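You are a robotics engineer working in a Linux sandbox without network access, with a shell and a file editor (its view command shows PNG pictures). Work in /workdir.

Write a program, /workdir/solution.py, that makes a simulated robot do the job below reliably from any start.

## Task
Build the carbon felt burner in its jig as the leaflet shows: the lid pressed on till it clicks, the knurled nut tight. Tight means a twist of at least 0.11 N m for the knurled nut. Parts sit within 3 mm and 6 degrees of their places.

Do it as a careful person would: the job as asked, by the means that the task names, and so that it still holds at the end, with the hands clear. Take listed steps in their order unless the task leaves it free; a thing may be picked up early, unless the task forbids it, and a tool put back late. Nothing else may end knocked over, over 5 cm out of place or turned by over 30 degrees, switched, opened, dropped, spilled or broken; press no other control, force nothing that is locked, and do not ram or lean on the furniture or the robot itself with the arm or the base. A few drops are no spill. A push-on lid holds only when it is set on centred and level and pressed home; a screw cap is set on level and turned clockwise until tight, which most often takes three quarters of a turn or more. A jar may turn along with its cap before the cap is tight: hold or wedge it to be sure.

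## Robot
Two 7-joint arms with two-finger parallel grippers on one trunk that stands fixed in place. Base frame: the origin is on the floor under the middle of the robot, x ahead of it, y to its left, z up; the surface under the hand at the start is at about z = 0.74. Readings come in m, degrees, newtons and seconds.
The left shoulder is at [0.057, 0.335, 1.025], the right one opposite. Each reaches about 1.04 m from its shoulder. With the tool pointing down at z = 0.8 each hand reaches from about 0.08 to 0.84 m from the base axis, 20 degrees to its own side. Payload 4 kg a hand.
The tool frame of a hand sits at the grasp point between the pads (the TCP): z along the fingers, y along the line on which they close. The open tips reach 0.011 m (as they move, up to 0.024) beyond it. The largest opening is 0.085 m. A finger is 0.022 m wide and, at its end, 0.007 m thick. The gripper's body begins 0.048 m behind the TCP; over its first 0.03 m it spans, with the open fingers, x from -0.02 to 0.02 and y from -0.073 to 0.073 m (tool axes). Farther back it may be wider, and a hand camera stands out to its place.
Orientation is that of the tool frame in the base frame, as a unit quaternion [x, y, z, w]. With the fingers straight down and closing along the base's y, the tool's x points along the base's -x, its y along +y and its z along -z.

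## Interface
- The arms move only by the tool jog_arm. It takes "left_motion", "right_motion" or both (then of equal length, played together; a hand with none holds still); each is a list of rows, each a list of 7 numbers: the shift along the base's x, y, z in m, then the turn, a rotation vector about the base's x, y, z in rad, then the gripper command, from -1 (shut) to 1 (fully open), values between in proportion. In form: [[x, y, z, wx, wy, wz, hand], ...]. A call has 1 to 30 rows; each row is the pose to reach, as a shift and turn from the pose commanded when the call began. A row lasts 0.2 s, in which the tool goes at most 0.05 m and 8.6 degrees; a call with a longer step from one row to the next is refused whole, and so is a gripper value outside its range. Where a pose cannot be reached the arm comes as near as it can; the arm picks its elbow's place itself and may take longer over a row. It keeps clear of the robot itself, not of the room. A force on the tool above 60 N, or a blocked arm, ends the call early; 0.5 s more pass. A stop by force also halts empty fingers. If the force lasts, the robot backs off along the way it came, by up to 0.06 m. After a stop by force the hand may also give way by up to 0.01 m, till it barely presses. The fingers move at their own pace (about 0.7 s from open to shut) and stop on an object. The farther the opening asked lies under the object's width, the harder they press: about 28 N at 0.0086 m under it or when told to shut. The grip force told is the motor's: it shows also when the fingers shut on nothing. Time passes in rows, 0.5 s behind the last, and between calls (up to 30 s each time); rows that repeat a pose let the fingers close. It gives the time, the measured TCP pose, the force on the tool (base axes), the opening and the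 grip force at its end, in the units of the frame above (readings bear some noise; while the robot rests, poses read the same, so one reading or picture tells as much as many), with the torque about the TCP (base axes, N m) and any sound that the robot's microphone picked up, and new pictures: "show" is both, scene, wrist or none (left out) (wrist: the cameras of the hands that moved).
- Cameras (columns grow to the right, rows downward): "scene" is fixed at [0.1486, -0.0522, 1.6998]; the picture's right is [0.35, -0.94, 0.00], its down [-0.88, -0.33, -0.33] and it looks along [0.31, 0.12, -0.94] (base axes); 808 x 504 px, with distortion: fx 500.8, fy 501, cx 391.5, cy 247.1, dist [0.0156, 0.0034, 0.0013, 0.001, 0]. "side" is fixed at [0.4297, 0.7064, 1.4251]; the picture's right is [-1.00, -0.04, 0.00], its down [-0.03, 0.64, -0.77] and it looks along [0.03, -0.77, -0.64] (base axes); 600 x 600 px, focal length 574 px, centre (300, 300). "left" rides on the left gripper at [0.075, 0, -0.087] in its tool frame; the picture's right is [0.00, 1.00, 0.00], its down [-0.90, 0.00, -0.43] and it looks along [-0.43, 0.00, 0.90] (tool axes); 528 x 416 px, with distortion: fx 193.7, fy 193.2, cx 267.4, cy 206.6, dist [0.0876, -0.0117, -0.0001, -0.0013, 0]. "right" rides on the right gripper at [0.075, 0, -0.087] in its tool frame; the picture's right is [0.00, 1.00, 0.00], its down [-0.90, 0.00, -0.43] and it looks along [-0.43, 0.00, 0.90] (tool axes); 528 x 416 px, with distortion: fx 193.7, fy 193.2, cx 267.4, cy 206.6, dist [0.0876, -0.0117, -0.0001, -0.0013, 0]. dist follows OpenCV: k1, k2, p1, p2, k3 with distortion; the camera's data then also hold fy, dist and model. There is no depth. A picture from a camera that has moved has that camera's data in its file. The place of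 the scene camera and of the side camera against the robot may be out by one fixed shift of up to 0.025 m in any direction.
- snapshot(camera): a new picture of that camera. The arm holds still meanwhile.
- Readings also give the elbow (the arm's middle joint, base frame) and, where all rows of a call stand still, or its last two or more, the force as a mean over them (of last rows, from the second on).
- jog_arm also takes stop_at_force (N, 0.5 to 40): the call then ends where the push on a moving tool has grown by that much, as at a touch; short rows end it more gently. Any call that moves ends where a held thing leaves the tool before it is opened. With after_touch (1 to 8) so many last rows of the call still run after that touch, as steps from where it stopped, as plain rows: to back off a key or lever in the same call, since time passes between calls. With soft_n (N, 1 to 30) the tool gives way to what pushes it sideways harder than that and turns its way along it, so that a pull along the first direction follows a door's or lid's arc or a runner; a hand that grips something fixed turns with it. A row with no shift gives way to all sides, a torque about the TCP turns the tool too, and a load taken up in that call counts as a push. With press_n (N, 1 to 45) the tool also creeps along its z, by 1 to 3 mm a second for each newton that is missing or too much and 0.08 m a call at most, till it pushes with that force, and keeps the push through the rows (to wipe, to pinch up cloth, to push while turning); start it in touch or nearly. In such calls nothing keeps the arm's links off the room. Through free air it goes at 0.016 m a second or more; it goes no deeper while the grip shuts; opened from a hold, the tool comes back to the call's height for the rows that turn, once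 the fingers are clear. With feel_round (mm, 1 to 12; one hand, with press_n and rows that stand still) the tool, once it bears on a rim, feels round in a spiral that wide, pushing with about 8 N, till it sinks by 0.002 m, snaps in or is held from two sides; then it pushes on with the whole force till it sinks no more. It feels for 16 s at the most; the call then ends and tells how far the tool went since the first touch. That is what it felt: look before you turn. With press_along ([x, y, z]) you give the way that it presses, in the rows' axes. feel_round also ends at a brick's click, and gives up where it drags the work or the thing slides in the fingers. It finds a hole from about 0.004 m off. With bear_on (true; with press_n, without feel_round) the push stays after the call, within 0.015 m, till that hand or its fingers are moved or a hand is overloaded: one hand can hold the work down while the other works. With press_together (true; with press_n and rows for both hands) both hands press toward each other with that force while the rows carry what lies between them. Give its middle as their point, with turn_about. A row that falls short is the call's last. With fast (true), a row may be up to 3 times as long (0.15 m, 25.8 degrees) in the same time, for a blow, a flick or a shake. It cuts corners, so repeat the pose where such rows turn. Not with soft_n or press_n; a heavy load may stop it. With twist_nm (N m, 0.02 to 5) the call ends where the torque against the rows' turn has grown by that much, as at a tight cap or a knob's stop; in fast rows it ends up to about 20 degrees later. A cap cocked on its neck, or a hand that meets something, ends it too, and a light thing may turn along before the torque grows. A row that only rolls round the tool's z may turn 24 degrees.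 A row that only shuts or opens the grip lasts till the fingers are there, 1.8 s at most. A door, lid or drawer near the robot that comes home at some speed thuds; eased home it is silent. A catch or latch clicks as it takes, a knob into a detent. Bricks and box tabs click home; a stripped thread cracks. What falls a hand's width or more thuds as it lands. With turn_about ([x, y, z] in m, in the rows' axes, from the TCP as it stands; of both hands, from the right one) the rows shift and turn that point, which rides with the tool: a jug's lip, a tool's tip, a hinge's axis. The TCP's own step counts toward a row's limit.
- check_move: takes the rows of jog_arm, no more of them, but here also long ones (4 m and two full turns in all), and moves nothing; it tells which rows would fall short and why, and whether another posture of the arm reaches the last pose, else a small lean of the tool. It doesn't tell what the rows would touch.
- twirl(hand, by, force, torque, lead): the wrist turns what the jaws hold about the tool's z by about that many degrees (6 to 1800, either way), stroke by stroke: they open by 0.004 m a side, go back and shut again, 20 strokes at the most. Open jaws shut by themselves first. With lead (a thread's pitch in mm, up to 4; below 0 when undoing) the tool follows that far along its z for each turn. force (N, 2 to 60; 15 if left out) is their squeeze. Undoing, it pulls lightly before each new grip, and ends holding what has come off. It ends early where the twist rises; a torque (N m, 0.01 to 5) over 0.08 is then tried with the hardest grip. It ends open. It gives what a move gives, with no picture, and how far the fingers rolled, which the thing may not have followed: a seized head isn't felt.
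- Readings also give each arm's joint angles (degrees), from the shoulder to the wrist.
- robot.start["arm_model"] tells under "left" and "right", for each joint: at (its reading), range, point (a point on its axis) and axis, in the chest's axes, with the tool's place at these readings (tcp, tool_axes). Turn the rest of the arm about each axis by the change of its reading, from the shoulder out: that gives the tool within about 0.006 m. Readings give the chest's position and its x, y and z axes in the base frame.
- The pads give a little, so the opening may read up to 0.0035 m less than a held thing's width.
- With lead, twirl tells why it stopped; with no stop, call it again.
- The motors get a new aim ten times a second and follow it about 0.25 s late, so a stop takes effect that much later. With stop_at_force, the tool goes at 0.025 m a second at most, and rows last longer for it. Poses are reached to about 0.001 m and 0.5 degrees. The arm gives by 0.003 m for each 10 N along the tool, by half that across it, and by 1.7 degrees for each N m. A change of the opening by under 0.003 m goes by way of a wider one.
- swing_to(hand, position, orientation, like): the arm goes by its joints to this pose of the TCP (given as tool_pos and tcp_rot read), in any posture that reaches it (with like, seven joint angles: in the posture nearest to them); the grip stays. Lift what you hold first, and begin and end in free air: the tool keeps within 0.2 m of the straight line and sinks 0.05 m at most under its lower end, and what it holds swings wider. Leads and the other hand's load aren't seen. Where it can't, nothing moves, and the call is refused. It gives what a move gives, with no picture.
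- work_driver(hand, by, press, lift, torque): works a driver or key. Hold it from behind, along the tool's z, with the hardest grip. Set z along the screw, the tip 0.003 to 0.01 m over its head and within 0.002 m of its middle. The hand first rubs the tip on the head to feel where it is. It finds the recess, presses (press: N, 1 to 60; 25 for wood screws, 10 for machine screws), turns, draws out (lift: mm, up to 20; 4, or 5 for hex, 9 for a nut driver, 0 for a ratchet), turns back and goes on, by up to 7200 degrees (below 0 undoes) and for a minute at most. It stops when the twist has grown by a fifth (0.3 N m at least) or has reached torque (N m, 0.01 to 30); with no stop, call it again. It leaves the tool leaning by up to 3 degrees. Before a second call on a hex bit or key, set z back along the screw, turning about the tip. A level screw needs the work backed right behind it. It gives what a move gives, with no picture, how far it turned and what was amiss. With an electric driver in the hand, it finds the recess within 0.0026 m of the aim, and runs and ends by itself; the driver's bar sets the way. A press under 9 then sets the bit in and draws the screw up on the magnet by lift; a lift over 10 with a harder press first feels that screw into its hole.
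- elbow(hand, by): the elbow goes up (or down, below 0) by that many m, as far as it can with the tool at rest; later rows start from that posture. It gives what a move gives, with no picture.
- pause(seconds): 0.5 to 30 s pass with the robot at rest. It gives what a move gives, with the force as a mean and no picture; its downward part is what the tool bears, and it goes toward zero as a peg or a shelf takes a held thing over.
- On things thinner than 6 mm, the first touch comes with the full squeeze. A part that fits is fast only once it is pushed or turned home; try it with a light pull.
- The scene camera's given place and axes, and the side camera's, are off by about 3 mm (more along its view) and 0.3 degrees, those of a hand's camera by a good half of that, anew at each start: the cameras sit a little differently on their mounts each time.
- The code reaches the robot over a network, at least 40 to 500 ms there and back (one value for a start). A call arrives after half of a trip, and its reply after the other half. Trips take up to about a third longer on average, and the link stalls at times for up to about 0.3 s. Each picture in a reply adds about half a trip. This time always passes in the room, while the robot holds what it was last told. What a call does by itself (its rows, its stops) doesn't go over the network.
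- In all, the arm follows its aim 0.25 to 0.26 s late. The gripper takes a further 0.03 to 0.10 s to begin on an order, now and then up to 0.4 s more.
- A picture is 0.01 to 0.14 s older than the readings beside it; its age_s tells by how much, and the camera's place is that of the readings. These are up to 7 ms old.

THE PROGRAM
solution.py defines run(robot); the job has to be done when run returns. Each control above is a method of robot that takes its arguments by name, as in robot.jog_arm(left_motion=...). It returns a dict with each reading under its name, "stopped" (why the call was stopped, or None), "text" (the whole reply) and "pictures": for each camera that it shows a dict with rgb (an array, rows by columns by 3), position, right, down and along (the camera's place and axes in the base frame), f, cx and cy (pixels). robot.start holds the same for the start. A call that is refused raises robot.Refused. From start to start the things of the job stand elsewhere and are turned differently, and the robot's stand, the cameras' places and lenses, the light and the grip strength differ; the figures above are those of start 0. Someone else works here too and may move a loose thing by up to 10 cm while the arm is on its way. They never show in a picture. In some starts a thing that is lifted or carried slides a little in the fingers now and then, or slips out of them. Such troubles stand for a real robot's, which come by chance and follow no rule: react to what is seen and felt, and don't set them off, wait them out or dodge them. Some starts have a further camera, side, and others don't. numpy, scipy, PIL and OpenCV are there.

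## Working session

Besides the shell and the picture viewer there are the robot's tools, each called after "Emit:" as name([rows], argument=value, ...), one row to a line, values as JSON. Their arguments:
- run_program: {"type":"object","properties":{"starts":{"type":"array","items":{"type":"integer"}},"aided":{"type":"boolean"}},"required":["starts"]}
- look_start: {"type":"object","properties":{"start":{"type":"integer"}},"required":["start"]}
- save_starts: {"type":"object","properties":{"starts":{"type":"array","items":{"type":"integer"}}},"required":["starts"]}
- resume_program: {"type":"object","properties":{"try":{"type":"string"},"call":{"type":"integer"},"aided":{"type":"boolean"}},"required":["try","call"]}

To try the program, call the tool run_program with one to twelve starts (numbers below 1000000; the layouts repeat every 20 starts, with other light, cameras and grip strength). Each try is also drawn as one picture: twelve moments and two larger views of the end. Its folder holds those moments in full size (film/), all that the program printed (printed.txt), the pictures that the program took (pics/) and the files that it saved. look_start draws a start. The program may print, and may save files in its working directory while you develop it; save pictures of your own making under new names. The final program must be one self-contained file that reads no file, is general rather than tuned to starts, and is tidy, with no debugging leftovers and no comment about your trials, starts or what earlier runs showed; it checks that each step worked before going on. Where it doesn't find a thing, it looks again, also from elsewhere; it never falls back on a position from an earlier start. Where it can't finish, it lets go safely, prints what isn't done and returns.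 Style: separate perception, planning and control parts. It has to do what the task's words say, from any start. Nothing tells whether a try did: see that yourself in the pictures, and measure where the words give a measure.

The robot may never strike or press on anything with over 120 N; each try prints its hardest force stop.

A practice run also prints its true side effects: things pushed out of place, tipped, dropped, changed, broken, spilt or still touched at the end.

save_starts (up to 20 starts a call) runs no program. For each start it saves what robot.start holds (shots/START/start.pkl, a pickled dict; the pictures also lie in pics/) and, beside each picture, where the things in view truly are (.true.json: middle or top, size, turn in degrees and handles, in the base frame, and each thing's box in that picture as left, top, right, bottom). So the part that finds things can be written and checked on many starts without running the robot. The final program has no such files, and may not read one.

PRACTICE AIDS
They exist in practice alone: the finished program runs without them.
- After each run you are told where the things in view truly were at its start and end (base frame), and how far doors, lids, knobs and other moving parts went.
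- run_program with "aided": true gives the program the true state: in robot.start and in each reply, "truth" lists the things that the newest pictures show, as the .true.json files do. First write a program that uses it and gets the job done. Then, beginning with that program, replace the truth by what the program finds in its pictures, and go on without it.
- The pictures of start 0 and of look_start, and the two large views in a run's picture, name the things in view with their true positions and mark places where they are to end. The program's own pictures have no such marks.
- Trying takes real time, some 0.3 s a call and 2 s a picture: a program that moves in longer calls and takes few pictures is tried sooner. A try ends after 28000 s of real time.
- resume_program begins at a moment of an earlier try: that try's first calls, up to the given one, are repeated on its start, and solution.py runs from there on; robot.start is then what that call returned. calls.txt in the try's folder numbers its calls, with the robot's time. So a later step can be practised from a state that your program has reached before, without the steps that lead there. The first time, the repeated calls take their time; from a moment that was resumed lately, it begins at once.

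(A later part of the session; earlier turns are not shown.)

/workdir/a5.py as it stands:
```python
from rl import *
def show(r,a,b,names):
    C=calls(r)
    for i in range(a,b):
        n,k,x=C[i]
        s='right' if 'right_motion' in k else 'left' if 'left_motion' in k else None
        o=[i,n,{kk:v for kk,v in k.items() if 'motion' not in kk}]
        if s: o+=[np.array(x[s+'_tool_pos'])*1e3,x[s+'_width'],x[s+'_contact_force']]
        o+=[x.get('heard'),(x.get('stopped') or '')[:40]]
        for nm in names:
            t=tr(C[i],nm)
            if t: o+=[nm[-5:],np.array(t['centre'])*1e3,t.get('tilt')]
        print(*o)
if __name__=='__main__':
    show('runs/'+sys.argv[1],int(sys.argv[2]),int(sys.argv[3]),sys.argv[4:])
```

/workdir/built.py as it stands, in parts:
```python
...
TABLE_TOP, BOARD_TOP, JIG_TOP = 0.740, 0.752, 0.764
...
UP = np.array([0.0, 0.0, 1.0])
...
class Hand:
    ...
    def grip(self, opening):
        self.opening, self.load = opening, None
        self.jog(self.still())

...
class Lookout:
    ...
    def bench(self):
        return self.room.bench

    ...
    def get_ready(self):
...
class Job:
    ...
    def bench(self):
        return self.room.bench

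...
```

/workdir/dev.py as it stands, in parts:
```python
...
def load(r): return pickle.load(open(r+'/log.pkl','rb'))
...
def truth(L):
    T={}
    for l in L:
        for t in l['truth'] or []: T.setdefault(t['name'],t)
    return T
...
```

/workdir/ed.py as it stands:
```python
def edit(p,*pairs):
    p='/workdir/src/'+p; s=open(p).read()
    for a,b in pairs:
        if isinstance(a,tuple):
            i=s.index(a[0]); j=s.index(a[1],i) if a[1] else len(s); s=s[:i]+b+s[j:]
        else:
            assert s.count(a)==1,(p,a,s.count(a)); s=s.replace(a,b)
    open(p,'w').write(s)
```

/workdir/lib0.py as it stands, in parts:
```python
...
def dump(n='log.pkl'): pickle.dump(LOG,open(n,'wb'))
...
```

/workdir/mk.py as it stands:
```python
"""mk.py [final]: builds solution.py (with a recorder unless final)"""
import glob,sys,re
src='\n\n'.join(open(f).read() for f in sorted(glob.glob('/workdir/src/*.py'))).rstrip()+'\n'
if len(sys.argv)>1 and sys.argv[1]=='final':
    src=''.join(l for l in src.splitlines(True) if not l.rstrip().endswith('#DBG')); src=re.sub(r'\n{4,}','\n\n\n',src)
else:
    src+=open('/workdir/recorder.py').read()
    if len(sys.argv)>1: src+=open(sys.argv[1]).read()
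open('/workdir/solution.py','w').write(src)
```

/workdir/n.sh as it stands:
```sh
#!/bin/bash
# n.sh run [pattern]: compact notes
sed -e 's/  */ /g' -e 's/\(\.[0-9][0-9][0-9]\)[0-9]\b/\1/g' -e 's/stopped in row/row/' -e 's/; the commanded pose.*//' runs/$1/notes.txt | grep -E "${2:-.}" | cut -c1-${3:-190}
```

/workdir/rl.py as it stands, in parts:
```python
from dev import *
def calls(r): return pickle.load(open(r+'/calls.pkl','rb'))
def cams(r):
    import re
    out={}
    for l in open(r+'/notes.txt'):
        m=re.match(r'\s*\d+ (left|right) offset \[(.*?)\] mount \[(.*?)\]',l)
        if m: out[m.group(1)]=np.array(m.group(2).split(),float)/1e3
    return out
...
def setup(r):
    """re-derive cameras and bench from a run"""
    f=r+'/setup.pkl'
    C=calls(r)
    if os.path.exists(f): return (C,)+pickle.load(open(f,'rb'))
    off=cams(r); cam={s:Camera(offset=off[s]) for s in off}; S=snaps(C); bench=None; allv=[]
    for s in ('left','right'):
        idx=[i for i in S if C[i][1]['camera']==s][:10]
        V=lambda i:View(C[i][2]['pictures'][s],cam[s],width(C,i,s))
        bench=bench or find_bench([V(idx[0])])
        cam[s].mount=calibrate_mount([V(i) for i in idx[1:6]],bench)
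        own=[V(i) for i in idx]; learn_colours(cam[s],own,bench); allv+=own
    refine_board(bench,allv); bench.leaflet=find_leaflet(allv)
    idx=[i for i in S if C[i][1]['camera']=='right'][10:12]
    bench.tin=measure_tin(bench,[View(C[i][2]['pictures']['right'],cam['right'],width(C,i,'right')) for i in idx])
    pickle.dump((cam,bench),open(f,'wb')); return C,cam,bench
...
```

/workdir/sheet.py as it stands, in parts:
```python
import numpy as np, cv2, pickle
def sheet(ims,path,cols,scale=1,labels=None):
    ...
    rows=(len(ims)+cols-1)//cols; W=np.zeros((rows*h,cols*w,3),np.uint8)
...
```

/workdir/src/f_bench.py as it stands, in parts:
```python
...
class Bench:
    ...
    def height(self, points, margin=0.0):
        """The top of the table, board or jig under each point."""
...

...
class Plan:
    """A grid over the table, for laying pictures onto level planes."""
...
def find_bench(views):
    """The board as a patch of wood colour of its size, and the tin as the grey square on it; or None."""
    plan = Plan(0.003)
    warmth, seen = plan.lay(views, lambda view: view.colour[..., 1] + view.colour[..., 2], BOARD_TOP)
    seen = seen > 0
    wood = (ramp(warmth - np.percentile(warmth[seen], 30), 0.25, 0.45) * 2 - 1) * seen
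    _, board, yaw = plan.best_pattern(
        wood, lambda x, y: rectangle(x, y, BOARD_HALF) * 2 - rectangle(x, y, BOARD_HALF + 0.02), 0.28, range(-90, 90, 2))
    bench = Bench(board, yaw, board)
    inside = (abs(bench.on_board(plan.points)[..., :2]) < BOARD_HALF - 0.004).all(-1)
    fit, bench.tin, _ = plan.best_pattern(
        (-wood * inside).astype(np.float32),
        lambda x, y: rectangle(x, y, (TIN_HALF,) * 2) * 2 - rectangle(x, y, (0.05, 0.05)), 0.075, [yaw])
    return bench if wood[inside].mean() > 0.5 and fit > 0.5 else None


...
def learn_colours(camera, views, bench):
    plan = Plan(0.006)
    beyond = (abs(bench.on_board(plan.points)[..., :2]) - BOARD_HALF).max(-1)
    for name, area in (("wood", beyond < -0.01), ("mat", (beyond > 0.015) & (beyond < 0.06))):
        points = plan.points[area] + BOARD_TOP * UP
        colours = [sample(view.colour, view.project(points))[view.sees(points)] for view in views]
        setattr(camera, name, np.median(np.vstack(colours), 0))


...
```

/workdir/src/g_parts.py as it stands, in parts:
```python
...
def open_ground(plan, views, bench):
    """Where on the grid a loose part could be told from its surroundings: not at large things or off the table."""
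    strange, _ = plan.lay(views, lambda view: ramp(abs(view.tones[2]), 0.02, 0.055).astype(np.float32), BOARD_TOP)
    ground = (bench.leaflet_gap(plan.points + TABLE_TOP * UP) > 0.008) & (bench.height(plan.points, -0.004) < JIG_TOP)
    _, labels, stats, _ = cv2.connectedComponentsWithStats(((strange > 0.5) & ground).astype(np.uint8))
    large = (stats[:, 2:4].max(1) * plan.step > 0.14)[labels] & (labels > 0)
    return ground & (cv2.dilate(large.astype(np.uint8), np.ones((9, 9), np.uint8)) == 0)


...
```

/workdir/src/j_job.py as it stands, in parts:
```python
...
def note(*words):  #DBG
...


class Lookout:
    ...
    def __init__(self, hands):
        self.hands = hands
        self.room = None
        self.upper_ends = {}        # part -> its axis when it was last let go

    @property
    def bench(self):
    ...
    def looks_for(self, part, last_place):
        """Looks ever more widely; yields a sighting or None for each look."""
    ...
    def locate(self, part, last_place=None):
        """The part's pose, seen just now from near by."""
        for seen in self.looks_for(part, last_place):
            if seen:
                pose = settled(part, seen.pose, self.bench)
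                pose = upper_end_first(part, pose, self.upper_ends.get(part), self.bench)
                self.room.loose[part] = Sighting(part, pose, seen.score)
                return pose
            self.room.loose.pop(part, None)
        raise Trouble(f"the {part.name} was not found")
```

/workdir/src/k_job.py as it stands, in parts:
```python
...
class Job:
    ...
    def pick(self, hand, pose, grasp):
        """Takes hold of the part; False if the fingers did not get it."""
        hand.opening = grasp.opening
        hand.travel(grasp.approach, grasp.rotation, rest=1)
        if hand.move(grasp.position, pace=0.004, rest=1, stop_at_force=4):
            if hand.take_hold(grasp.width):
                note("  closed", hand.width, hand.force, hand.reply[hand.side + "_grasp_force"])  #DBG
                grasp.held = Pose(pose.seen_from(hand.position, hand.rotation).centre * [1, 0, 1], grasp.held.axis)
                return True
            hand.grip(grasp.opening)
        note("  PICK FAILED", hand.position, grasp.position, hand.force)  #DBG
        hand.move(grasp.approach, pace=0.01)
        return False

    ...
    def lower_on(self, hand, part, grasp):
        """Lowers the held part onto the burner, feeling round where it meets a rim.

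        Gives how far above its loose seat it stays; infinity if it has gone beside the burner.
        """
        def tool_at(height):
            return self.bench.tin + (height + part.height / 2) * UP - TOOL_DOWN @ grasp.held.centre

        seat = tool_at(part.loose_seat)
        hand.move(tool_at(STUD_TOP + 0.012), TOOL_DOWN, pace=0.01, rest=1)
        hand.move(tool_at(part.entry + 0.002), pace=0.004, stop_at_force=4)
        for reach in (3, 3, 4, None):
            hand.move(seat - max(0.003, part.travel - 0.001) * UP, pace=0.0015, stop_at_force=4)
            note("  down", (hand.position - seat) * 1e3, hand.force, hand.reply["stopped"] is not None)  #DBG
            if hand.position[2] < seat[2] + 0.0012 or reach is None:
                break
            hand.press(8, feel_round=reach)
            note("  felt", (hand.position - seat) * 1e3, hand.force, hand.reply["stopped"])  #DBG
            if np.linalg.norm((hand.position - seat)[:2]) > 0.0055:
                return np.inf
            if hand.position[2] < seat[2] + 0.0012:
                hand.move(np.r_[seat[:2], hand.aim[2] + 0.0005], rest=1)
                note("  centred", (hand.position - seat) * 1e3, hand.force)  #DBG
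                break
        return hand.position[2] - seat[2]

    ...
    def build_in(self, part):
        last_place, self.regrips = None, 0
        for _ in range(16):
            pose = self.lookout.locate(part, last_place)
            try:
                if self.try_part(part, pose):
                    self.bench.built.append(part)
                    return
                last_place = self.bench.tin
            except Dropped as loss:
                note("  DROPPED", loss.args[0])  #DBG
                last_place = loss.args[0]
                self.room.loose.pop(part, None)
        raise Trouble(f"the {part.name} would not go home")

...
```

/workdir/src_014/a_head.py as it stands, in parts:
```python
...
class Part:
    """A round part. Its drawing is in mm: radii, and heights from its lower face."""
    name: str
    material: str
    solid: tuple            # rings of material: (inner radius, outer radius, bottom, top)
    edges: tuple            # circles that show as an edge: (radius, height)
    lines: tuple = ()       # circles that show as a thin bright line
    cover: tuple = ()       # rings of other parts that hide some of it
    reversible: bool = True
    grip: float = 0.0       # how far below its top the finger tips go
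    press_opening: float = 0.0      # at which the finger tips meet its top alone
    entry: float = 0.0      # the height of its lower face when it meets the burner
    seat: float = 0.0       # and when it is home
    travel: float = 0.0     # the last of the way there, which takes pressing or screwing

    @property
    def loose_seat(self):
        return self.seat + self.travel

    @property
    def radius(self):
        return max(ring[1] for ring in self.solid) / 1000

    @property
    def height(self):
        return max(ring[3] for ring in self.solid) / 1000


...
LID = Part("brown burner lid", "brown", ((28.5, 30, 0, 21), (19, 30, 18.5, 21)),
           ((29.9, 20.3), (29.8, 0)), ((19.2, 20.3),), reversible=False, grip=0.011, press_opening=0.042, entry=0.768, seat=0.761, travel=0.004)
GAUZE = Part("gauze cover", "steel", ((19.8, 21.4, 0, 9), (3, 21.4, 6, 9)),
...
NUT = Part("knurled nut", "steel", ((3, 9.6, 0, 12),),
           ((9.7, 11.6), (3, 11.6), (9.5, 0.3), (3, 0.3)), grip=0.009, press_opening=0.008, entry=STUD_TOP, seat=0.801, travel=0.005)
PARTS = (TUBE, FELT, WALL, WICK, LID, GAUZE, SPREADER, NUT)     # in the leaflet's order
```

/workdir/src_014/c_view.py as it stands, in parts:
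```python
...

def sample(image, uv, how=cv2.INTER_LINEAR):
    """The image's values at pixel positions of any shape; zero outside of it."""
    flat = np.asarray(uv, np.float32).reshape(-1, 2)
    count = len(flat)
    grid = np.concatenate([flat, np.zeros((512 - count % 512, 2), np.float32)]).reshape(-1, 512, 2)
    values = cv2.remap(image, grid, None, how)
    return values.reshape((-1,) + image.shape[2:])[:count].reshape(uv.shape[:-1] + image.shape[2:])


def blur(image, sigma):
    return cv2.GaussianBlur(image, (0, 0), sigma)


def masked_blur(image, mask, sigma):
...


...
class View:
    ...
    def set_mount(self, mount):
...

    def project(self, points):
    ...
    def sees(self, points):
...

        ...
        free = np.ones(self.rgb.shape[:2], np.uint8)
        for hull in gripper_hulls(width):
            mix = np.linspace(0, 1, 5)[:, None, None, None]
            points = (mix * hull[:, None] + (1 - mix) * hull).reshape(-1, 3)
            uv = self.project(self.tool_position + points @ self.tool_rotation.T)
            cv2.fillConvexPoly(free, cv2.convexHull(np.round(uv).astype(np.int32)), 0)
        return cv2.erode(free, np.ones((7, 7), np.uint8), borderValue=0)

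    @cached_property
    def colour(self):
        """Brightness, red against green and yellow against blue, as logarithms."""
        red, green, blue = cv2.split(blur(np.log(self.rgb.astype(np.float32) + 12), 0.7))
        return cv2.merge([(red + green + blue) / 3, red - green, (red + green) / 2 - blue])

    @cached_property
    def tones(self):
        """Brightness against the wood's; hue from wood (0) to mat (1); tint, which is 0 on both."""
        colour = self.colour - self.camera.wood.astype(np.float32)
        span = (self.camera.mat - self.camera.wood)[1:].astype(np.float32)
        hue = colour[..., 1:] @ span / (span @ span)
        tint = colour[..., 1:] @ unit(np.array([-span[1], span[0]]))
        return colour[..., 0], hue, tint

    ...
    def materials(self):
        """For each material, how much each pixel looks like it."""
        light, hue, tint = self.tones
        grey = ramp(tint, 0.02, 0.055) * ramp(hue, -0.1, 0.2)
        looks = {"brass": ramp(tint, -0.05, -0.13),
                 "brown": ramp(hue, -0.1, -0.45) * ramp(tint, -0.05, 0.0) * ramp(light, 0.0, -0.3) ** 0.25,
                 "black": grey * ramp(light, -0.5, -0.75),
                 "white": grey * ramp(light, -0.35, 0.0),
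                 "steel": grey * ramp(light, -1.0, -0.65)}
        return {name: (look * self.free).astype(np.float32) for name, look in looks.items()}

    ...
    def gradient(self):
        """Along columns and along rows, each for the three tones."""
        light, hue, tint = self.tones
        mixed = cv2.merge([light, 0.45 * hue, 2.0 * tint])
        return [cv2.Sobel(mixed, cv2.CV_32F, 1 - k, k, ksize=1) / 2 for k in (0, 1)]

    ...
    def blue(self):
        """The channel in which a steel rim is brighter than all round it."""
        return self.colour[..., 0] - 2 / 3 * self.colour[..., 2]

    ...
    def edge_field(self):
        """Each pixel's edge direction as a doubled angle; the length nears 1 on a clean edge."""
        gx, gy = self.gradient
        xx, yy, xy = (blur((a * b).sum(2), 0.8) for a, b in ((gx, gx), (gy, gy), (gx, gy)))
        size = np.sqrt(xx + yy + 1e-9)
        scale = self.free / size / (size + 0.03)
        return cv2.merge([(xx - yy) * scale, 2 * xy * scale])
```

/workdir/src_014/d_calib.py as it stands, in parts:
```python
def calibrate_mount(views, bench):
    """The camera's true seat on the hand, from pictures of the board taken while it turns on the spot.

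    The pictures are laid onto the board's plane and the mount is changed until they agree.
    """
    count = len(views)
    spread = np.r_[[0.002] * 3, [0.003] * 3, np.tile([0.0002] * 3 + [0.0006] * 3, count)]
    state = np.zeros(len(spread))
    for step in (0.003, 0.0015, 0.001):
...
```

```bash
cd /workdir && ./n.sh 016_start61 . 200 | awk '$1>=118 && $1<=160 || $1>=268 && $1<=284'; python3 a5.py 016_start61 123 137 "carbon felt coil" | cut -c1-200; echo; ./n.sh 016_start68 . 200 | awk '$1>=100 && $1<=135'; python3 a5.py 016_start68 104 113 "carbon felt coil" | cut -c1-200;  ./n.sh 016_start69 . 200 | awk '$1>=340 && $1<=390'
```

```text
119 grasp left yaw 0 tilt 0 cost 0.86 held [0. 0. 0.026] [ 0. 0. -1.] asked 0 
125 closed 0.029 [ 0.2 0. -0.2] 28.7
130 in hand [-0.394 -0. 26.799] [-0.456 -0.034 26.805] 1.31 [-2.243 0.089 26.803] 1.02 free [-0.487 -0.000 24.422 ] [ 0.001 0.004 -1. ] 1.03 0.029
130 SLID
136 set down at [ 0.265 -0.117 -0.322 ] [ 0.1 -0.5 0.8] 0.029
146 close carbon felt coil [0.495 0.085 0.763] [-0. -0. 1.] 1.42
148 grasp left yaw 0 tilt 0 cost 0.86 held [0. 0. 0.026] [ 0. 0. -1.] asked 0 
154 closed 0.03 [-0.4 -0.7 0.6] 28.4
159 in hand [ 0.037 0. 27.601] [ 0.145 0.090 27.61 ] 1.28 [ 0.133 0.086 27.617] 1.09 free [ 0.087 0.100 28.215] [-0.016 -0.002 -0.999] 1.08 0.03
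268 closed 0.049 [ 0.1 -0.6 0.2] 31.8
273 in hand [ 0.183 0. 23.303] [ 0.337 0.107 23.326] 1.08 [ 0.278 0.058 23.335] 0.99 free [ 0.283 0.053 23.401] [-0.003 0.006 -1. ] 1.0 0.049
276 down [0.876 0.054 8.569] [-0.4 0.5 0. ] True
277 felt [1.576 1.354 0.069] [-9.9 -1.1 8.4] None
278 centred [ 1.376 1.154 -0.030] [-5.4 -3.2 7.5]
284 touch [-0.916 -1.328 -0.491 ] [-0.1 -0.5 0.2]
123 jog_arm {} [528.2 217.2 778.8] 0.0298 [-0.4, 0.1, 0.3] None   coil [529. 217. 752.] 0
124 jog_arm {} [528.2 217.3 778.8] 0.0298 [0.2, 0.0, -0.2] None   coil [529. 217. 752.] 0
125 snapshot {'camera': 'left'} None   coil [529. 217. 752.] 0
126 jog_arm {} [528.8 217.1 798.7] 0.0298 [-0.7, 0.7, -0.2] None   coil [529. 217. 772.] 0
127 jog_arm {} [528.4 217.6 866.1] 0.0298 [-0.2, 0.2, 0.6] None   coil [529. 218. 840.] 0
128 jog_arm {} [525.3 -50.2 865.4] 0.0298 [-0.5, 0.5, 0.6] None   coil [526. -50. 842.] 1
129 snapshot {'camera': 'left'} None   coil [526. -50. 842.] 1
130 jog_arm {} [525.3 -50.1 865.2] 0.0298 [-0.2, -0.2, -0.6] None   coil [526. -50. 842.] 1

105 close carbon felt coil [ 0.503 -0.016 0.763] [-0. 0. 1.] 1.45
107 grasp right yaw 0 tilt 0 cost 0.86 held [0. 0. 0.026] [ 0. 0. -1.] asked 0 
111 PICK FAILED [ 0.502 -0.016 0.797] [ 0.503 -0.016 0.790] [0.2 0.1 1. ]
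120 close carbon felt coil [ 0.499 -0.023 0.770] [0.769 0.011 0.638] 0.25
127 search brown burner lid [ 0.519 -0.099 0.762] 0 1.44
127 search carbon felt coil [ 0.482 -0.038 0.763] 0 1.4
127 search gauze cover [ 0.389 -0.229 0.744] 0 1.31
127 search white wick ring [ 0.420 -0.058 0.762] 0 1.27
127 search brass flame spreader [ 0.352 -0.157 0.756] 0 1.17
127 search knurled nut [0.561 0.068 0.745] 0 1.19
127 search drilled inner wall [0.330 0.226 0.764 ] 0 1.07
134 close carbon felt coil [ 0.482 -0.038 0.763] [-0. -0. 1.] 1.45
104 snapshot {'camera': 'right'} None   coil [503. -17. 764.] 0
347 close gauze cover [ 0.433 -0.352 0.744] [0. 0. 1.] 1.28
349 grasp right yaw 0 tilt 0 cost 2.8 held [0. 0. 0.020] [ 0. 0. -1.] asked 0 
355 closed 0.042 [0.7 0.9 0.1] 36.8
358 DROPPED [ 0.433 -0.352 0.837]
365 search gauze cover [ 0.440 -0.324 0.744] 0 1.26
365 search brass flame spreader [ 0.519 -0.035 0.757 ] 0 1.28
372 close gauze cover [ 0.440 -0.324 0.744] [0. 0. 1.] 1.24
374 grasp right yaw 0 tilt 0 cost 2.8 held [0. 0. 0.020] [ 0. 0. -1.] asked 0 
380 closed 0.042 [-0.6 -0.3 0.5] 35.9
385 in hand [ 0.213 0. 21.101] [ 1.259 0.466 21.100] 0.89 [ 1.217 0.398 21.098] 0.96 free [ 1.293 0.434 20.942] [ 0.002 -0.006 -1. ] 0.97 0.042
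388 down [0.541 0.062 0.600] [-0.1 -0.3 0.1] TrueTraceback (most recent call last):
  File "/workdir/a5.py", line 15, in <module>
    show('runs/'+sys.argv[1],int(sys.argv[2]),int(sys.argv[3]),sys.argv[4:])
    ~~~~^^^^^^^^^^^^^^^^^^^^^^^^^^^^^^^^^^^^^^^^^^^^^^^^^^^^^^^^^^^^^^^^^^^^
  File "/workdir/a5.py", line 8, in show
    if s: o+=[np.array(x[s+'_tool_pos'])*1e3,x[s+'_width'],x[s+'_contact_force']]
                       ~^^^^^^^^^^^^^^^
KeyError: 'left_tool_pos'
Traceback (most recent call last):
  File "/workdir/a5.py", line 15, in <module>
    show('runs/'+sys.argv[1],int(sys.argv[2]),int(sys.argv[3]),sys.argv[4:])
    ~~~~^^^^^^^^^^^^^^^^^^^^^^^^^^^^^^^^^^^^^^^^^^^^^^^^^^^^^^^^^^^^^^^^^^^^
  File "/workdir/a5.py", line 8, in show
    if s: o+=[np.array(x[s+'_tool_pos'])*1e3,x[s+'_width'],x[s+'_contact_force']]
                       ~^^^^^^^^^^^^^^^
KeyError: 'right_tool_pos'
```

```bash
cd /workdir && python3 - <<'E'
from ed import edit
edit('a_head.py',
 ("    travel: float = 0.0     # the last of the way there, which takes pressing or screwing\n",
  "    travel: float = 0.0     # the last of the way there, which takes pressing or screwing\n    probe: float = 0.003    # how far past its loose seat the hand feels for it\n"),
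 ("seat=0.761, travel=0.004)","seat=0.761, travel=0.004, probe=0.0005)"),
 ("seat=0.801, travel=0.005)","seat=0.801, travel=0.005, probe=0.004)"))
edit('k_job.py',
 ("seat - max(0.003, part.travel - 0.001) * UP","seat - part.probe * UP"),
 ("""            hand.grip(grasp.opening)
        note("  PICK FAILED\"""","""            hand.grip(grasp.opening)
        self.lookout.misses.append(pose.centre)
        note("  PICK FAILED\""""),
 ("        last_place, self.regrips = None, 0\n","        last_place, self.regrips = None, 0\n        self.lookout.misses.clear()\n"))
edit('j_job.py',
 ("        self.upper_ends = {}        # part -> its axis when it was last let go\n",
  "        self.upper_ends = {}        # part -> its axis when it was last let go\n        self.misses = []            # where the fingers did not get the part that is being built in\n"),
 ("""        for seen in self.looks_for(part, last_place):
            if seen:
""","""        for seen in self.looks_for(part, last_place):
            if seen and sum(np.linalg.norm(seen.pose.centre - miss) < 0.004 for miss in self.misses) < 3:
"""))
E
sed -i "s/if s: o+=/if s and s+'_width' in x: o+=/" a5.py; python3 mk.py
```

```text
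(no output)
```

Emit:
run_program(starts=[62,63,64,65,66,71,73,75,76,77,78,79], aided=true)

```text
start 62: the simulator could not run this start; take another

start 63: the simulator could not run this start; take another

start 64: the simulator could not run this start; take another

start 65: the program did not end by itself; ended at 92 s after 54 calls; force stops 0; side effects: none; picture: runs/017_start65/film.png
truly, at the start (base frame, m): brass core tube middle [0.361, 0.066, 0.768], turned -89.0 degrees; carbon felt coil middle [0.401, 0.056, 0.764], turned 66.0 degrees; drilled inner wall middle [0.571, 0.268, 0.758], turned -154.0 degrees; white wick ring middle [0.452, 0.311, 0.751], turned 44.0 degrees; gauze cover middle [0.379, -0.251, 0.744], turned -137.0 degrees; brass flame spreader middle [0.282, 0.211, 0.745], turned -44.0 degrees; brown burner lid middle [0.608, 0.121, 0.75], turned 27.0 degrees; knurled nut middle [0.322, 0.06, 0.758], turned -156.0 degrees; red lead middle [0.584, 0.51, 0.743]; burner tin middle [0.475, 0.05, 0.78], turned -90.0 degrees; red plug middle [0.702, 0.48, 0.746], turned -90.0 degrees; felt burner project board middle [0.445, 0.05, 0.752], turned -90.0 degrees; red plug middle [0.702, 0.54, 0.746], turned -90.0 degrees; felt burner leaflet middle [0.808, 0.037, 0.873], turned -95.0 degrees; grey lead middle [0.584, 0.65, 0.742]; grey plug middle [0.701, 0.62, 0.745], turned -90.0 degrees
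truly, at the end (base frame, m): brass core tube middle [0.361, 0.066, 0.768], turned -89.0 degrees; carbon felt coil middle [0.401, 0.056, 0.764], turned 66.0 degrees; drilled inner wall middle [0.571, 0.268, 0.758], turned -154.0 degrees; white wick ring middle [0.452, 0.311, 0.751], turned 44.0 degrees; gauze cover middle [0.379, -0.251, 0.744], turned -137.0 degrees; brass flame spreader middle [0.282, 0.211, 0.745], turned -44.0 degrees; brown burner lid middle [0.608, 0.121, 0.75], turned 27.0 degrees; knurled nut middle [0.322, 0.06, 0.758], turned -156.0 degrees; burner tin middle [0.475, 0.05, 0.78], turned -90.0 degrees; felt burner project board middle [0.445, 0.05, 0.752], turned -90.0 degrees; felt burner leaflet middle [0.808, 0.037, 0.873], turned -95.0 degrees; red lead middle [0.584, 0.51, 0.743]

start 66: the simulator could not run this start; take another

start 71: the simulator could not run this start; take another

start 73: the program did not end by itself; ended at 85 s after 54 calls; force stops 0; side effects: none; picture: runs/017_start73/film.png
truly, at the start (base frame, m): brass core tube middle [0.253, 0.019, 0.756], turned 72.0 degrees; carbon felt coil middle [0.267, -0.111, 0.764], turned 99.0 degrees; drilled inner wall middle [0.538, 0.108, 0.759], turned 96.0 degrees; white wick ring middle [0.393, 0.235, 0.751], turned 30.0 degrees; gauze cover middle [0.471, -0.246, 0.744], turned -49.0 degrees; brass flame spreader middle [0.287, 0.126, 0.757], turned -57.0 degrees; brown burner lid middle [0.292, -0.255, 0.75], turned 123.0 degrees; knurled nut middle [0.227, 0.07, 0.746], turned -49.0 degrees; burner tin middle [0.425, 0.0, 0.78], turned -90.0 degrees; felt burner project board middle [0.395, 0.0, 0.752], turned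 -90.0 degrees; felt burner leaflet middle [0.754, -0.031, 0.873], turned -74.0 degrees
truly, at the end (base frame, m): brass core tube middle [0.253, 0.019, 0.756], turned 72.0 degrees; carbon felt coil middle [0.267, -0.111, 0.764], turned 99.0 degrees; drilled inner wall middle [0.538, 0.108, 0.759], turned 96.0 degrees; white wick ring middle [0.393, 0.235, 0.751], turned 30.0 degrees; gauze cover middle [0.471, -0.246, 0.744], turned -49.0 degrees; brass flame spreader middle [0.287, 0.126, 0.757], turned -57.0 degrees; brown burner lid middle [0.292, -0.255, 0.75], turned 123.0 degrees; knurled nut middle [0.227, 0.07, 0.746], turned -49.0 degrees; burner tin middle [0.425, 0.0, 0.78], turned -90.0 degrees; felt burner project board middle [0.395, 0.0, 0.752], turned -90.0 degrees; felt burner leaflet middle [0.754, -0.031, 0.873], turned -74.0 degrees; red lead middle [0.534, 0.46, 0.743]; red plug middle [0.652, 0.43, 0.746], turned -90.0 degrees; grey lead middle [0.534, 0.6, 0.742]; red plug middle [0.652, 0.49, 0.746], turned -90.0 degrees

start 75: the simulator could not run this start; take another

start 76: the simulator could not run this start; take another

start 77: the simulator could not run this start; take another

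start 78: the simulator could not run this start; take another

start 79: the simulator could not run this start; take another
```

```bash
cd /workdir; ls -la runs/017_*; cat runs/017_start65/printed.txt | tail; tail -3 runs/017_start65/calls.txt; free -m; df -h /workdir /tmp; du -sh runs; ps aux --sort=-rss | head -5
```

```text
runs/017_start62:
total 104
drwxr-xr-x  4 agent agent  4096 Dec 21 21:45 .
drwxr-xr-x 56 agent agent  4096 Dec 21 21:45 ..
drwxr-xr-x  2 agent agent  4096 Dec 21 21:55 .link
drwxr-xr-x  2 agent agent  4096 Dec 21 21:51 pics
-rw-r--r--  1 agent agent     0 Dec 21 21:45 printed.txt
-rw-r--r--  1 agent agent 88601 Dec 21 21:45 solution.py

runs/017_start63:
total 104
drwxr-xr-x  4 agent agent  4096 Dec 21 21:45 .
drwxr-xr-x 56 agent agent  4096 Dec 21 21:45 ..
drwxr-xr-x  2 agent agent  4096 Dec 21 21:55 .link
drwxr-xr-x  2 agent agent  4096 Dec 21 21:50 pics
-rw-r--r--  1 agent agent     0 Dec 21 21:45 printed.txt
-rw-r--r--  1 agent agent 88601 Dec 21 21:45 solution.py

runs/017_start64:
total 104
drwxr-xr-x  4 agent agent  4096 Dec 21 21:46 .
drwxr-xr-x 56 agent agent  4096 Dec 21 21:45 ..
drwxr-xr-x  2 agent agent  4096 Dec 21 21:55 .link
drwxr-xr-x  2 agent agent  4096 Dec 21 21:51 pics
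-rw-r--r--  1 agent agent     0 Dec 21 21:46 printed.txt
-rw-r--r--  1 agent agent 88601 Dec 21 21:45 solution.py

runs/017_start65:
total 1524
drwxr-xr-x  4 agent agent    4096 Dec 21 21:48 .
drwxr-xr-x 56 agent agent    4096 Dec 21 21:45 ..
-rw-r--r--  1 agent agent     984 Jan  1  1970 calls.txt
drwxr-xr-x  2 agent agent    4096 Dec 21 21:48 film
-rw-r--r--  1 agent agent 1446380 Jan  1  1970 film.png
drwxr-xr-x  2 agent agent    4096 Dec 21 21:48 pics
-rw-r--r--  1 agent agent       0 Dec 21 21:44 printed.txt
-rw-r--r--  1 agent agent   88601 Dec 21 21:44 solution.py

runs/017_start66:
total 104
drwxr-xr-x  4 agent agent  4096 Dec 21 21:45 .
drwxr-xr-x 56 agent agent  4096 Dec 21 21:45 ..
drwxr-xr-x  2 agent agent  4096 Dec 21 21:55 .link
drwxr-xr-x  2 agent agent  4096 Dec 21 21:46 pics
-rw-r--r--  1 agent agent     0 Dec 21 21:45 printed.txt
-rw-r--r--  1 agent agent 88601 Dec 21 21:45 solution.py

runs/017_start71:
total 104
drwxr-xr-x  4 agent agent  4096 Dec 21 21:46 .
drwxr-xr-x 56 agent agent  4096 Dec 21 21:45 ..
drwxr-xr-x  2 agent agent  4096 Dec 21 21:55 .link
drwxr-xr-x  2 agent agent  4096 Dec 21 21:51 pics
-rw-r--r--  1 agent agent     0 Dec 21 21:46 printed.txt
-rw-r--r--  1 agent agent 88601 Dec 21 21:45 solution.py

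runs/017_start73:
total 1528
drwxr-xr-x  4 agent agent    4096 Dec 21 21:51 .
drwxr-xr-x 56 agent agent    4096 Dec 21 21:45 ..
-rw-r--r--  1 agent agent     987 Jan  1  1970 calls.txt
drwxr-xr-x  2 agent agent    4096 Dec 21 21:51 film
-rw-r--r--  1 agent agent 1452515 Jan  1  1970 film.png
drwxr-xr-x  2 agent agent    4096 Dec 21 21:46 pics
-rw-r--r--  1 agent agent       0 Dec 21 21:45 printed.txt
-rw-r--r--  1 agent agent   88601 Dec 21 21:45 solution.py

runs/017_start75:
total 104
drwxr-xr-x  4 agent agent  4096 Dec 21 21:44 .
drwxr-xr-x 56 agent agent  4096 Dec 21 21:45 ..
drwxr-xr-x  2 agent agent  4096 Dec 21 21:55 .link
drwxr-xr-x  2 agent agent  4096 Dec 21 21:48 pics
-rw-r--r--  1 agent agent     0 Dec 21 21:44 printed.txt
-rw-r--r--  1 agent agent 88601 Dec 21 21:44 solution.py

runs/017_start76:
total 104
drwxr-xr-x  4 agent agent  4096 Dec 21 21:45 .
drwxr-xr-x 56 agent agent  4096 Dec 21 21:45 ..
drwxr-xr-x  2 agent agent  4096 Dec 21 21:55 .link
drwxr-xr-x  2 agent agent  4096 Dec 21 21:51 pics
-rw-r--r--  1 agent agent     0 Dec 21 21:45 printed.txt
-rw-r--r--  1 agent agent 88601 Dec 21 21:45 solution.py

runs/017_start77:
total 104
drwxr-xr-x  4 agent agent  4096 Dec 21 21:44 .
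drwxr-xr-x 56 agent agent  4096 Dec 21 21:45 ..
drwxr-xr-x  2 agent agent  4096 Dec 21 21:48 .link
drwxr-xr-x  2 agent agent  4096 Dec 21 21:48 pics
-rw-r--r--  1 agent agent     0 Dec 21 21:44 printed.txt
-rw-r--r--  1 agent agent 88601 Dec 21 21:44 solution.py

runs/017_start78:
total 104
drwxr-xr-x  4 agent agent  4096 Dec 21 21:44 .
drwxr-xr-x 56 agent agent  4096 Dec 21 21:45 ..
drwxr-xr-x  2 agent agent  4096 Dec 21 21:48 .link
drwxr-xr-x  2 agent agent  4096 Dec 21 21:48 pics
-rw-r--r--  1 agent agent     0 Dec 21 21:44 printed.txt
-rw-r--r--  1 agent agent 88601 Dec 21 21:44 solution.py

runs/017_start79:
total 104
drwxr-xr-x  4 agent agent  4096 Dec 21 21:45 .
drwxr-xr-x 56 agent agent  4096 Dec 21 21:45 ..
drwxr-xr-x  2 agent agent  4096 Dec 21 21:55 .link
drwxr-xr-x  2 agent agent  4096 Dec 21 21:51 pics
-rw-r--r--  1 agent agent     0 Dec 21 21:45 printed.txt
-rw-r--r--  1 agent agent 88601 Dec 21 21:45 solution.py
52 90.0 s jog_arm
53 91.4 s jog_arm
54 91.8 s snapshot
               total        used        free      shared  buff/cache   available
Mem:            3987         321        3720          13         138        3666
Swap:              0           0           0
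Filesystem      Size  Used Avail Use% Mounted on
/dev/vda        252G  3.8G   78G   5% /
/dev/vda        252G  3.8G   78G   5% /
2.3G	runs
USER       PID %CPU %MEM    VSZ   RSS TTY      STAT START   TIME COMMAND
root         1  0.7  0.3  67968 13400 ?        S<Ll 17:29   2:04 /process_api --firecracker-init --addr 0.0.0.0:2024 --max-ws-buffer-size 32768 --block-local-connections --log-vsock-port 5002 --control-vsock-port 5001 --listen-vsock-port 2024 --tcp-readiness-only --auth-required
agent    15881  0.0  0.1   7112  4228 ?        R    21:56   0:00 ps aux --sort=-rss
agent      444  0.0  0.0   6060  3332 ?        Ss   17:29   0:00 bash /dev/fd/3
```

```bash
cd /workdir && (dmesg 2>&1 | tail -5); rm -rf runs/017_*; cat > replay.py <<'E'
"""replays recorded replies through the current sources: for memory and time profiles"""
from dev import *
import built, resource
def rss(): return resource.getrusage(resource.RUSAGE_SELF).ru_maxrss/1024
print('import',rss())
C=pickle.load(open(sys.argv[1]+'/calls.pkl','rb')); base=rss(); print('loaded',base)
class R:
    class Refused(Exception): pass
    def __init__(s):
        s.i=0; s.start=[c[2] for c in C if 'left_tool_pos' in c[2] and 'right_tool_pos' in c[2]][0]
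    def __getattr__(s,n):
        def g(**k):
            j=s.i
            while C[j][0]!=n: j+=1
            s.i=j+1; return C[j][2]
        return g
import functools
for name in ('find_bench','calibrate_mount','learn_colours','refine_board','find_leaflet','measure_tin','find_parts','grasps_for'):
    def wrap(f,name=name):
        def g(*a,**k):
            t=time.process_time(); r=f(*a,**k); print(name,'%.1fs'%(time.process_time()-t),'peak +%d MB'%(rss()-base)); return r
        return g
    setattr(built,name,wrap(getattr(built,name)))
j=built.Job(R()); j.lookout.get_ready()
E
OMP_NUM_THREADS=1 python3 replay.py runs/016_start74 | cut -c1-150
```

```text
bash: line 97: dmesg: command not found
import 77.6796875
loaded 128.5546875
find_bench 1.0s peak +21 MB
calibrate_mount 1.5s peak +220 MB
left offset [ 0.48  0.28 -0.45] mount [-0.44  0.73  2.2 ]
learn_colours 0.1s peak +220 MB
calibrate_mount 1.3s peak +256 MB
right offset [-0.53 -0.51 -0.64] mount [1.72 2.32 0.66]
learn_colours 0.1s peak +256 MB
refine_board 0.5s peak +261 MB
find_leaflet 1.6s peak +367 MB
measure_tin 0.1s peak +375 MB
find_parts 27.1s peak +442 MB
tin [0.47 0.1  0.  ] board [0.45 0.1  0.  ] -0.0521 leaflet (array([0.7 , 0.08, 0.74]), array([0.97, 0.22, 0.  ]))
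  survey brown burner lid [ 0.51 -0.15  0.75] 0 1.38
  survey white wick ring [0.48 0.35 0.75] 0 1.37
  survey brass flame spreader [0.35 0.02 0.76] 0 1.43
  survey carbon felt coil [0.55 0.11 0.76] 0 1.38
  survey brass core tube [0.59 0.08 0.76] 0 1.33
  survey knurled nut [ 0.44 -0.05  0.76] 0 1.2
  survey drilled inner wall [0.6  0.17 0.75] 0 1.09
  survey gauze cover [ 0.31 -0.06  0.75] 32 1.03
```

```bash
cd /workdir && cp -r src src_016 && python3 - <<'E'
from ed import edit
edit('c_view.py',
 (("def sample(","def blur("),'''PACKING = 4096


def packed(image):
    """An image of values within 8 of zero, in half the memory; sample() unpacks it."""
    return np.round(image * PACKING).astype(np.int16)


def sample(image, uv, how=cv2.INTER_LINEAR):
    """The image's values at pixel positions of any shape; zero outside of it."""
    flat = np.asarray(uv, np.float32).reshape(-1, 2)
    count = len(flat)
    grid = np.concatenate([flat, np.zeros((512 - count % 512, 2), np.float32)]).reshape(-1, 512, 2)
    values = cv2.remap(image, grid, None, how)
    if image.dtype == np.int16:
        values = values * np.float32(1 / PACKING)
    return values.reshape((-1,) + image.shape[2:])[:count].reshape(uv.shape[:-1] + image.shape[2:])


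'''),
 ("    @cached_property\n    def colour(self):","    def colour(self):"),
 ("    @cached_property\n    def tones(self):","    def tones(self):"),
 ("colour = self.colour - self.camera.wood","colour = self.colour() - self.camera.wood"),
 ("        light, hue, tint = self.tones\n        grey","        light, hue, tint = self.tones()\n        grey"),
 ("{name: (look * self.free).astype(np.float32) for","{name: packed(look * self.free) for"),
 ("        light, hue, tint = self.tones\n        mixed","        light, hue, tint = self.tones()\n        mixed"),
 ("[cv2.Sobel(mixed, cv2.CV_32F, 1 - k, k, ksize=1) / 2 for","[packed(cv2.Sobel(mixed, cv2.CV_32F, 1 - k, k, ksize=1) / 2) for"),
 ("        return self.colour[..., 0] - 2 / 3 * self.colour[..., 2]","        return packed(self.colour() @ [1, 0, -2 / 3])"),
 ("        gx, gy = self.gradient\n","        gx, gy = (slope * np.float32(1 / PACKING) for slope in self.gradient)\n"),
 ("return cv2.merge([(xx - yy) * scale, 2 * xy * scale])","return packed(cv2.merge([(xx - yy) * scale, 2 * xy * scale]))"))
edit('f_bench.py',
 ("lambda view: view.colour[..., 1] + view.colour[..., 2]","lambda view: view.colour()[..., 1:].sum(-1)"),
 ("sample(view.colour, view","sample(view.colour(), view"))
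edit('g_parts.py',("abs(view.tones[2])","abs(view.tones()[2])"))
edit('d_calib.py',(("def calibrate_mount(",None),'''def mount_equations(views, points, slope, masks, error):
    """Normal equations for the change of the common mount, and of each view's own, that evens out the error."""
    jacobian = np.zeros((len(views), len(points), 6 + 6 * len(views)))
    for i, view in enumerate(views):
        ray = points - view.position
        across = slope - np.outer((slope * ray).sum(1) / ray[:, 2], UP)
        jacobian[i, :, :6] = np.c_[across @ view.axes.T, np.cross(ray, across) @ view.axes.T]
        jacobian[i, :, 6 + 6 * i:12 + 6 * i] = jacobian[i, :, :6]
    jacobian -= ((masks / masks.sum(0))[..., None] * jacobian).sum(0)
    jacobian = jacobian.reshape(error.size, -1)
    weight = (masks / (1 + (error / 0.08) ** 2)).ravel() / 0.3 ** 2
    return jacobian.T @ (np.c_[jacobian, error.ravel()] * weight[:, None])


def calibrate_mount(views, bench):
    """The camera's true seat on the hand, from pictures of the board taken while it turns on the spot.

    The pictures are laid onto the board's plane and the mount is changed until they agree.
    """
    spread = np.r_[[0.002] * 3, [0.003] * 3, np.tile([0.0002] * 3 + [0.0006] * 3, len(views))]
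    state = np.zeros(len(spread))
    for step in np.repeat([0.003, 0.0015, 0.001], 2):
        points = Plan(step, (-0.13, 0.11), (-0.15, 0.15)).points + bench.tin
        points[..., 2] = np.clip(bench.height(points, 0.004), BOARD_TOP, JIG_TOP - 0.002)
        images, masks = [], []
        for view, own in zip(views, state[6:].reshape(-1, 6)):
            view.set_mount(state[:6] + own)
            seen = view.sees(points)
            flat = sample(blur(view.colour()[..., 0], 400 * step), view.project(points))
            images.append(np.tanh((masked_blur(flat, seen, 1.2) - masked_blur(flat, seen, 3.6)) / 0.15))
            masks.append(cv2.erode(seen.astype(np.float32), np.ones((7, 7), np.uint8)))
        images, masks = np.array(images), np.array(masks)
        mean = (masks * images).sum(0) / np.maximum(masks.sum(0), 1)
        slope = np.stack([*np.gradient(mean, step), np.zeros_like(mean)], -1)
        used = np.argwhere((masks.sum(0) >= 2) & (np.linalg.norm(slope, axis=-1) * step > 0.008))
        equations = sum(mount_equations(views, points[i, j], slope[i, j], masks[:, i, j], images[:, i, j] - mean[i, j])
                        for i, j in (batch.T for batch in np.array_split(used, len(used) // 2000 + 1)) if len(i))
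        equations = equations + np.c_[np.diag(spread ** -2), -state / spread ** 2]
        state += np.linalg.solve(equations[:, :-1], equations[:, -1])
    return state[:6]
'''))
E
git diff --no-index --stat src_016 src | tail -1; mv src/d_calib.py src/f_calib.py;  OMP_NUM_THREADS=1 python3 replay.py runs/016_start74 | cut -c1-150
```

```text
import 77.91015625
loaded 128.78515625
find_bench 1.0s peak +21 MB
calibrate_mount 2.2s peak +29 MB
left offset [ 0.48  0.28 -0.45] mount [-0.44  0.73  2.2 ]
learn_colours 0.3s peak +29 MB
calibrate_mount 2.3s peak +30 MB
right offset [-0.53 -0.51 -0.64] mount [1.72 2.32 0.66]
learn_colours 0.3s peak +30 MB
refine_board 0.8s peak +78 MB
find_leaflet 1.9s peak +145 MB
measure_tin 0.1s peak +145 MB
find_parts 28.9s peak +204 MB
tin [0.47 0.1  0.  ] board [0.45 0.1  0.  ] -0.0521 leaflet (array([0.7 , 0.08, 0.74]), array([0.97, 0.22, 0.  ]))
  survey brown burner lid [ 0.51 -0.15  0.75] 0 1.38
  survey white wick ring [0.48 0.35 0.75] 0 1.37
  survey brass flame spreader [0.35 0.02 0.76] 0 1.43
  survey carbon felt coil [0.55 0.11 0.76] 0 1.38
  survey brass core tube [0.59 0.08 0.76] 0 1.33
  survey knurled nut [ 0.44 -0.05  0.76] 0 1.2
  survey drilled inner wall [0.6  0.17 0.75] 0 1.09
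  survey gauze cover [ 0.31 -0.06  0.75] 32 1.03bash: git: command not found
```

```bash
cd /workdir && cat > recorder.py <<'E'


import pickle as _pk, io as _io, sys as _sys, traceback as _tb, time as _tm, resource as _rs
np.set_printoptions(suppress=True, linewidth=200)
class _Rec:
    def __init__(s, r): s._r = r; s.n = 0; s.start = r.start; s.Refused = r.Refused; s.f = open('calls.pkl', 'wb')
    def __getattr__(s, n):
        f = getattr(s._r, n)
        def g(**k):
            try: r = f(**k)
            except s.Refused as e: print('REFUSED', n, e); raise
            _pk.dump((n, k, dict(r)), s.f); s.n += 1; return r
        return g
_run = run
def run(robot):
    global note
    rec = _Rec(robot); out = _sys.stdout; _sys.stdout = buf = _io.StringIO(); _n = note; t0 = _tm.process_time()
    note = lambda *w: _n('%3d' % rec.n, *w)
    try: _run(rec)
    except Exception: print(_tb.format_exc())
    finally:
        _sys.stdout = out; open('notes.txt', 'w').write(buf.getvalue()); rec.f.close()
        print('cpu', int(_tm.process_time() - t0), 'MB', _rs.getrusage(0).ru_maxrss // 1024, buf.getvalue().strip().splitlines()[-1][:200])
E
python3 - <<'E'
s=open('rl.py').read()
s=s.replace("def calls(r): return pickle.load(open(r+'/calls.pkl','rb'))","""def calls(r):
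    f=open(r+'/calls.pkl','rb'); out=[]
    while True:
        try: x=pickle.load(f)
        except EOFError: return out
        if isinstance(x,list): return x
        out.append(x)""")
s=s.replace("if os.path.exists(f): return (C,)+pickle.load(open(f,'rb'))","if os.path.exists(f):\n        cam,bench=pickle.load(open(f,'rb')); bench.built=[]; return C,cam,bench")
open('rl.py','w').write(s)
E
python3 mk.py
```

```text
(no output)
```

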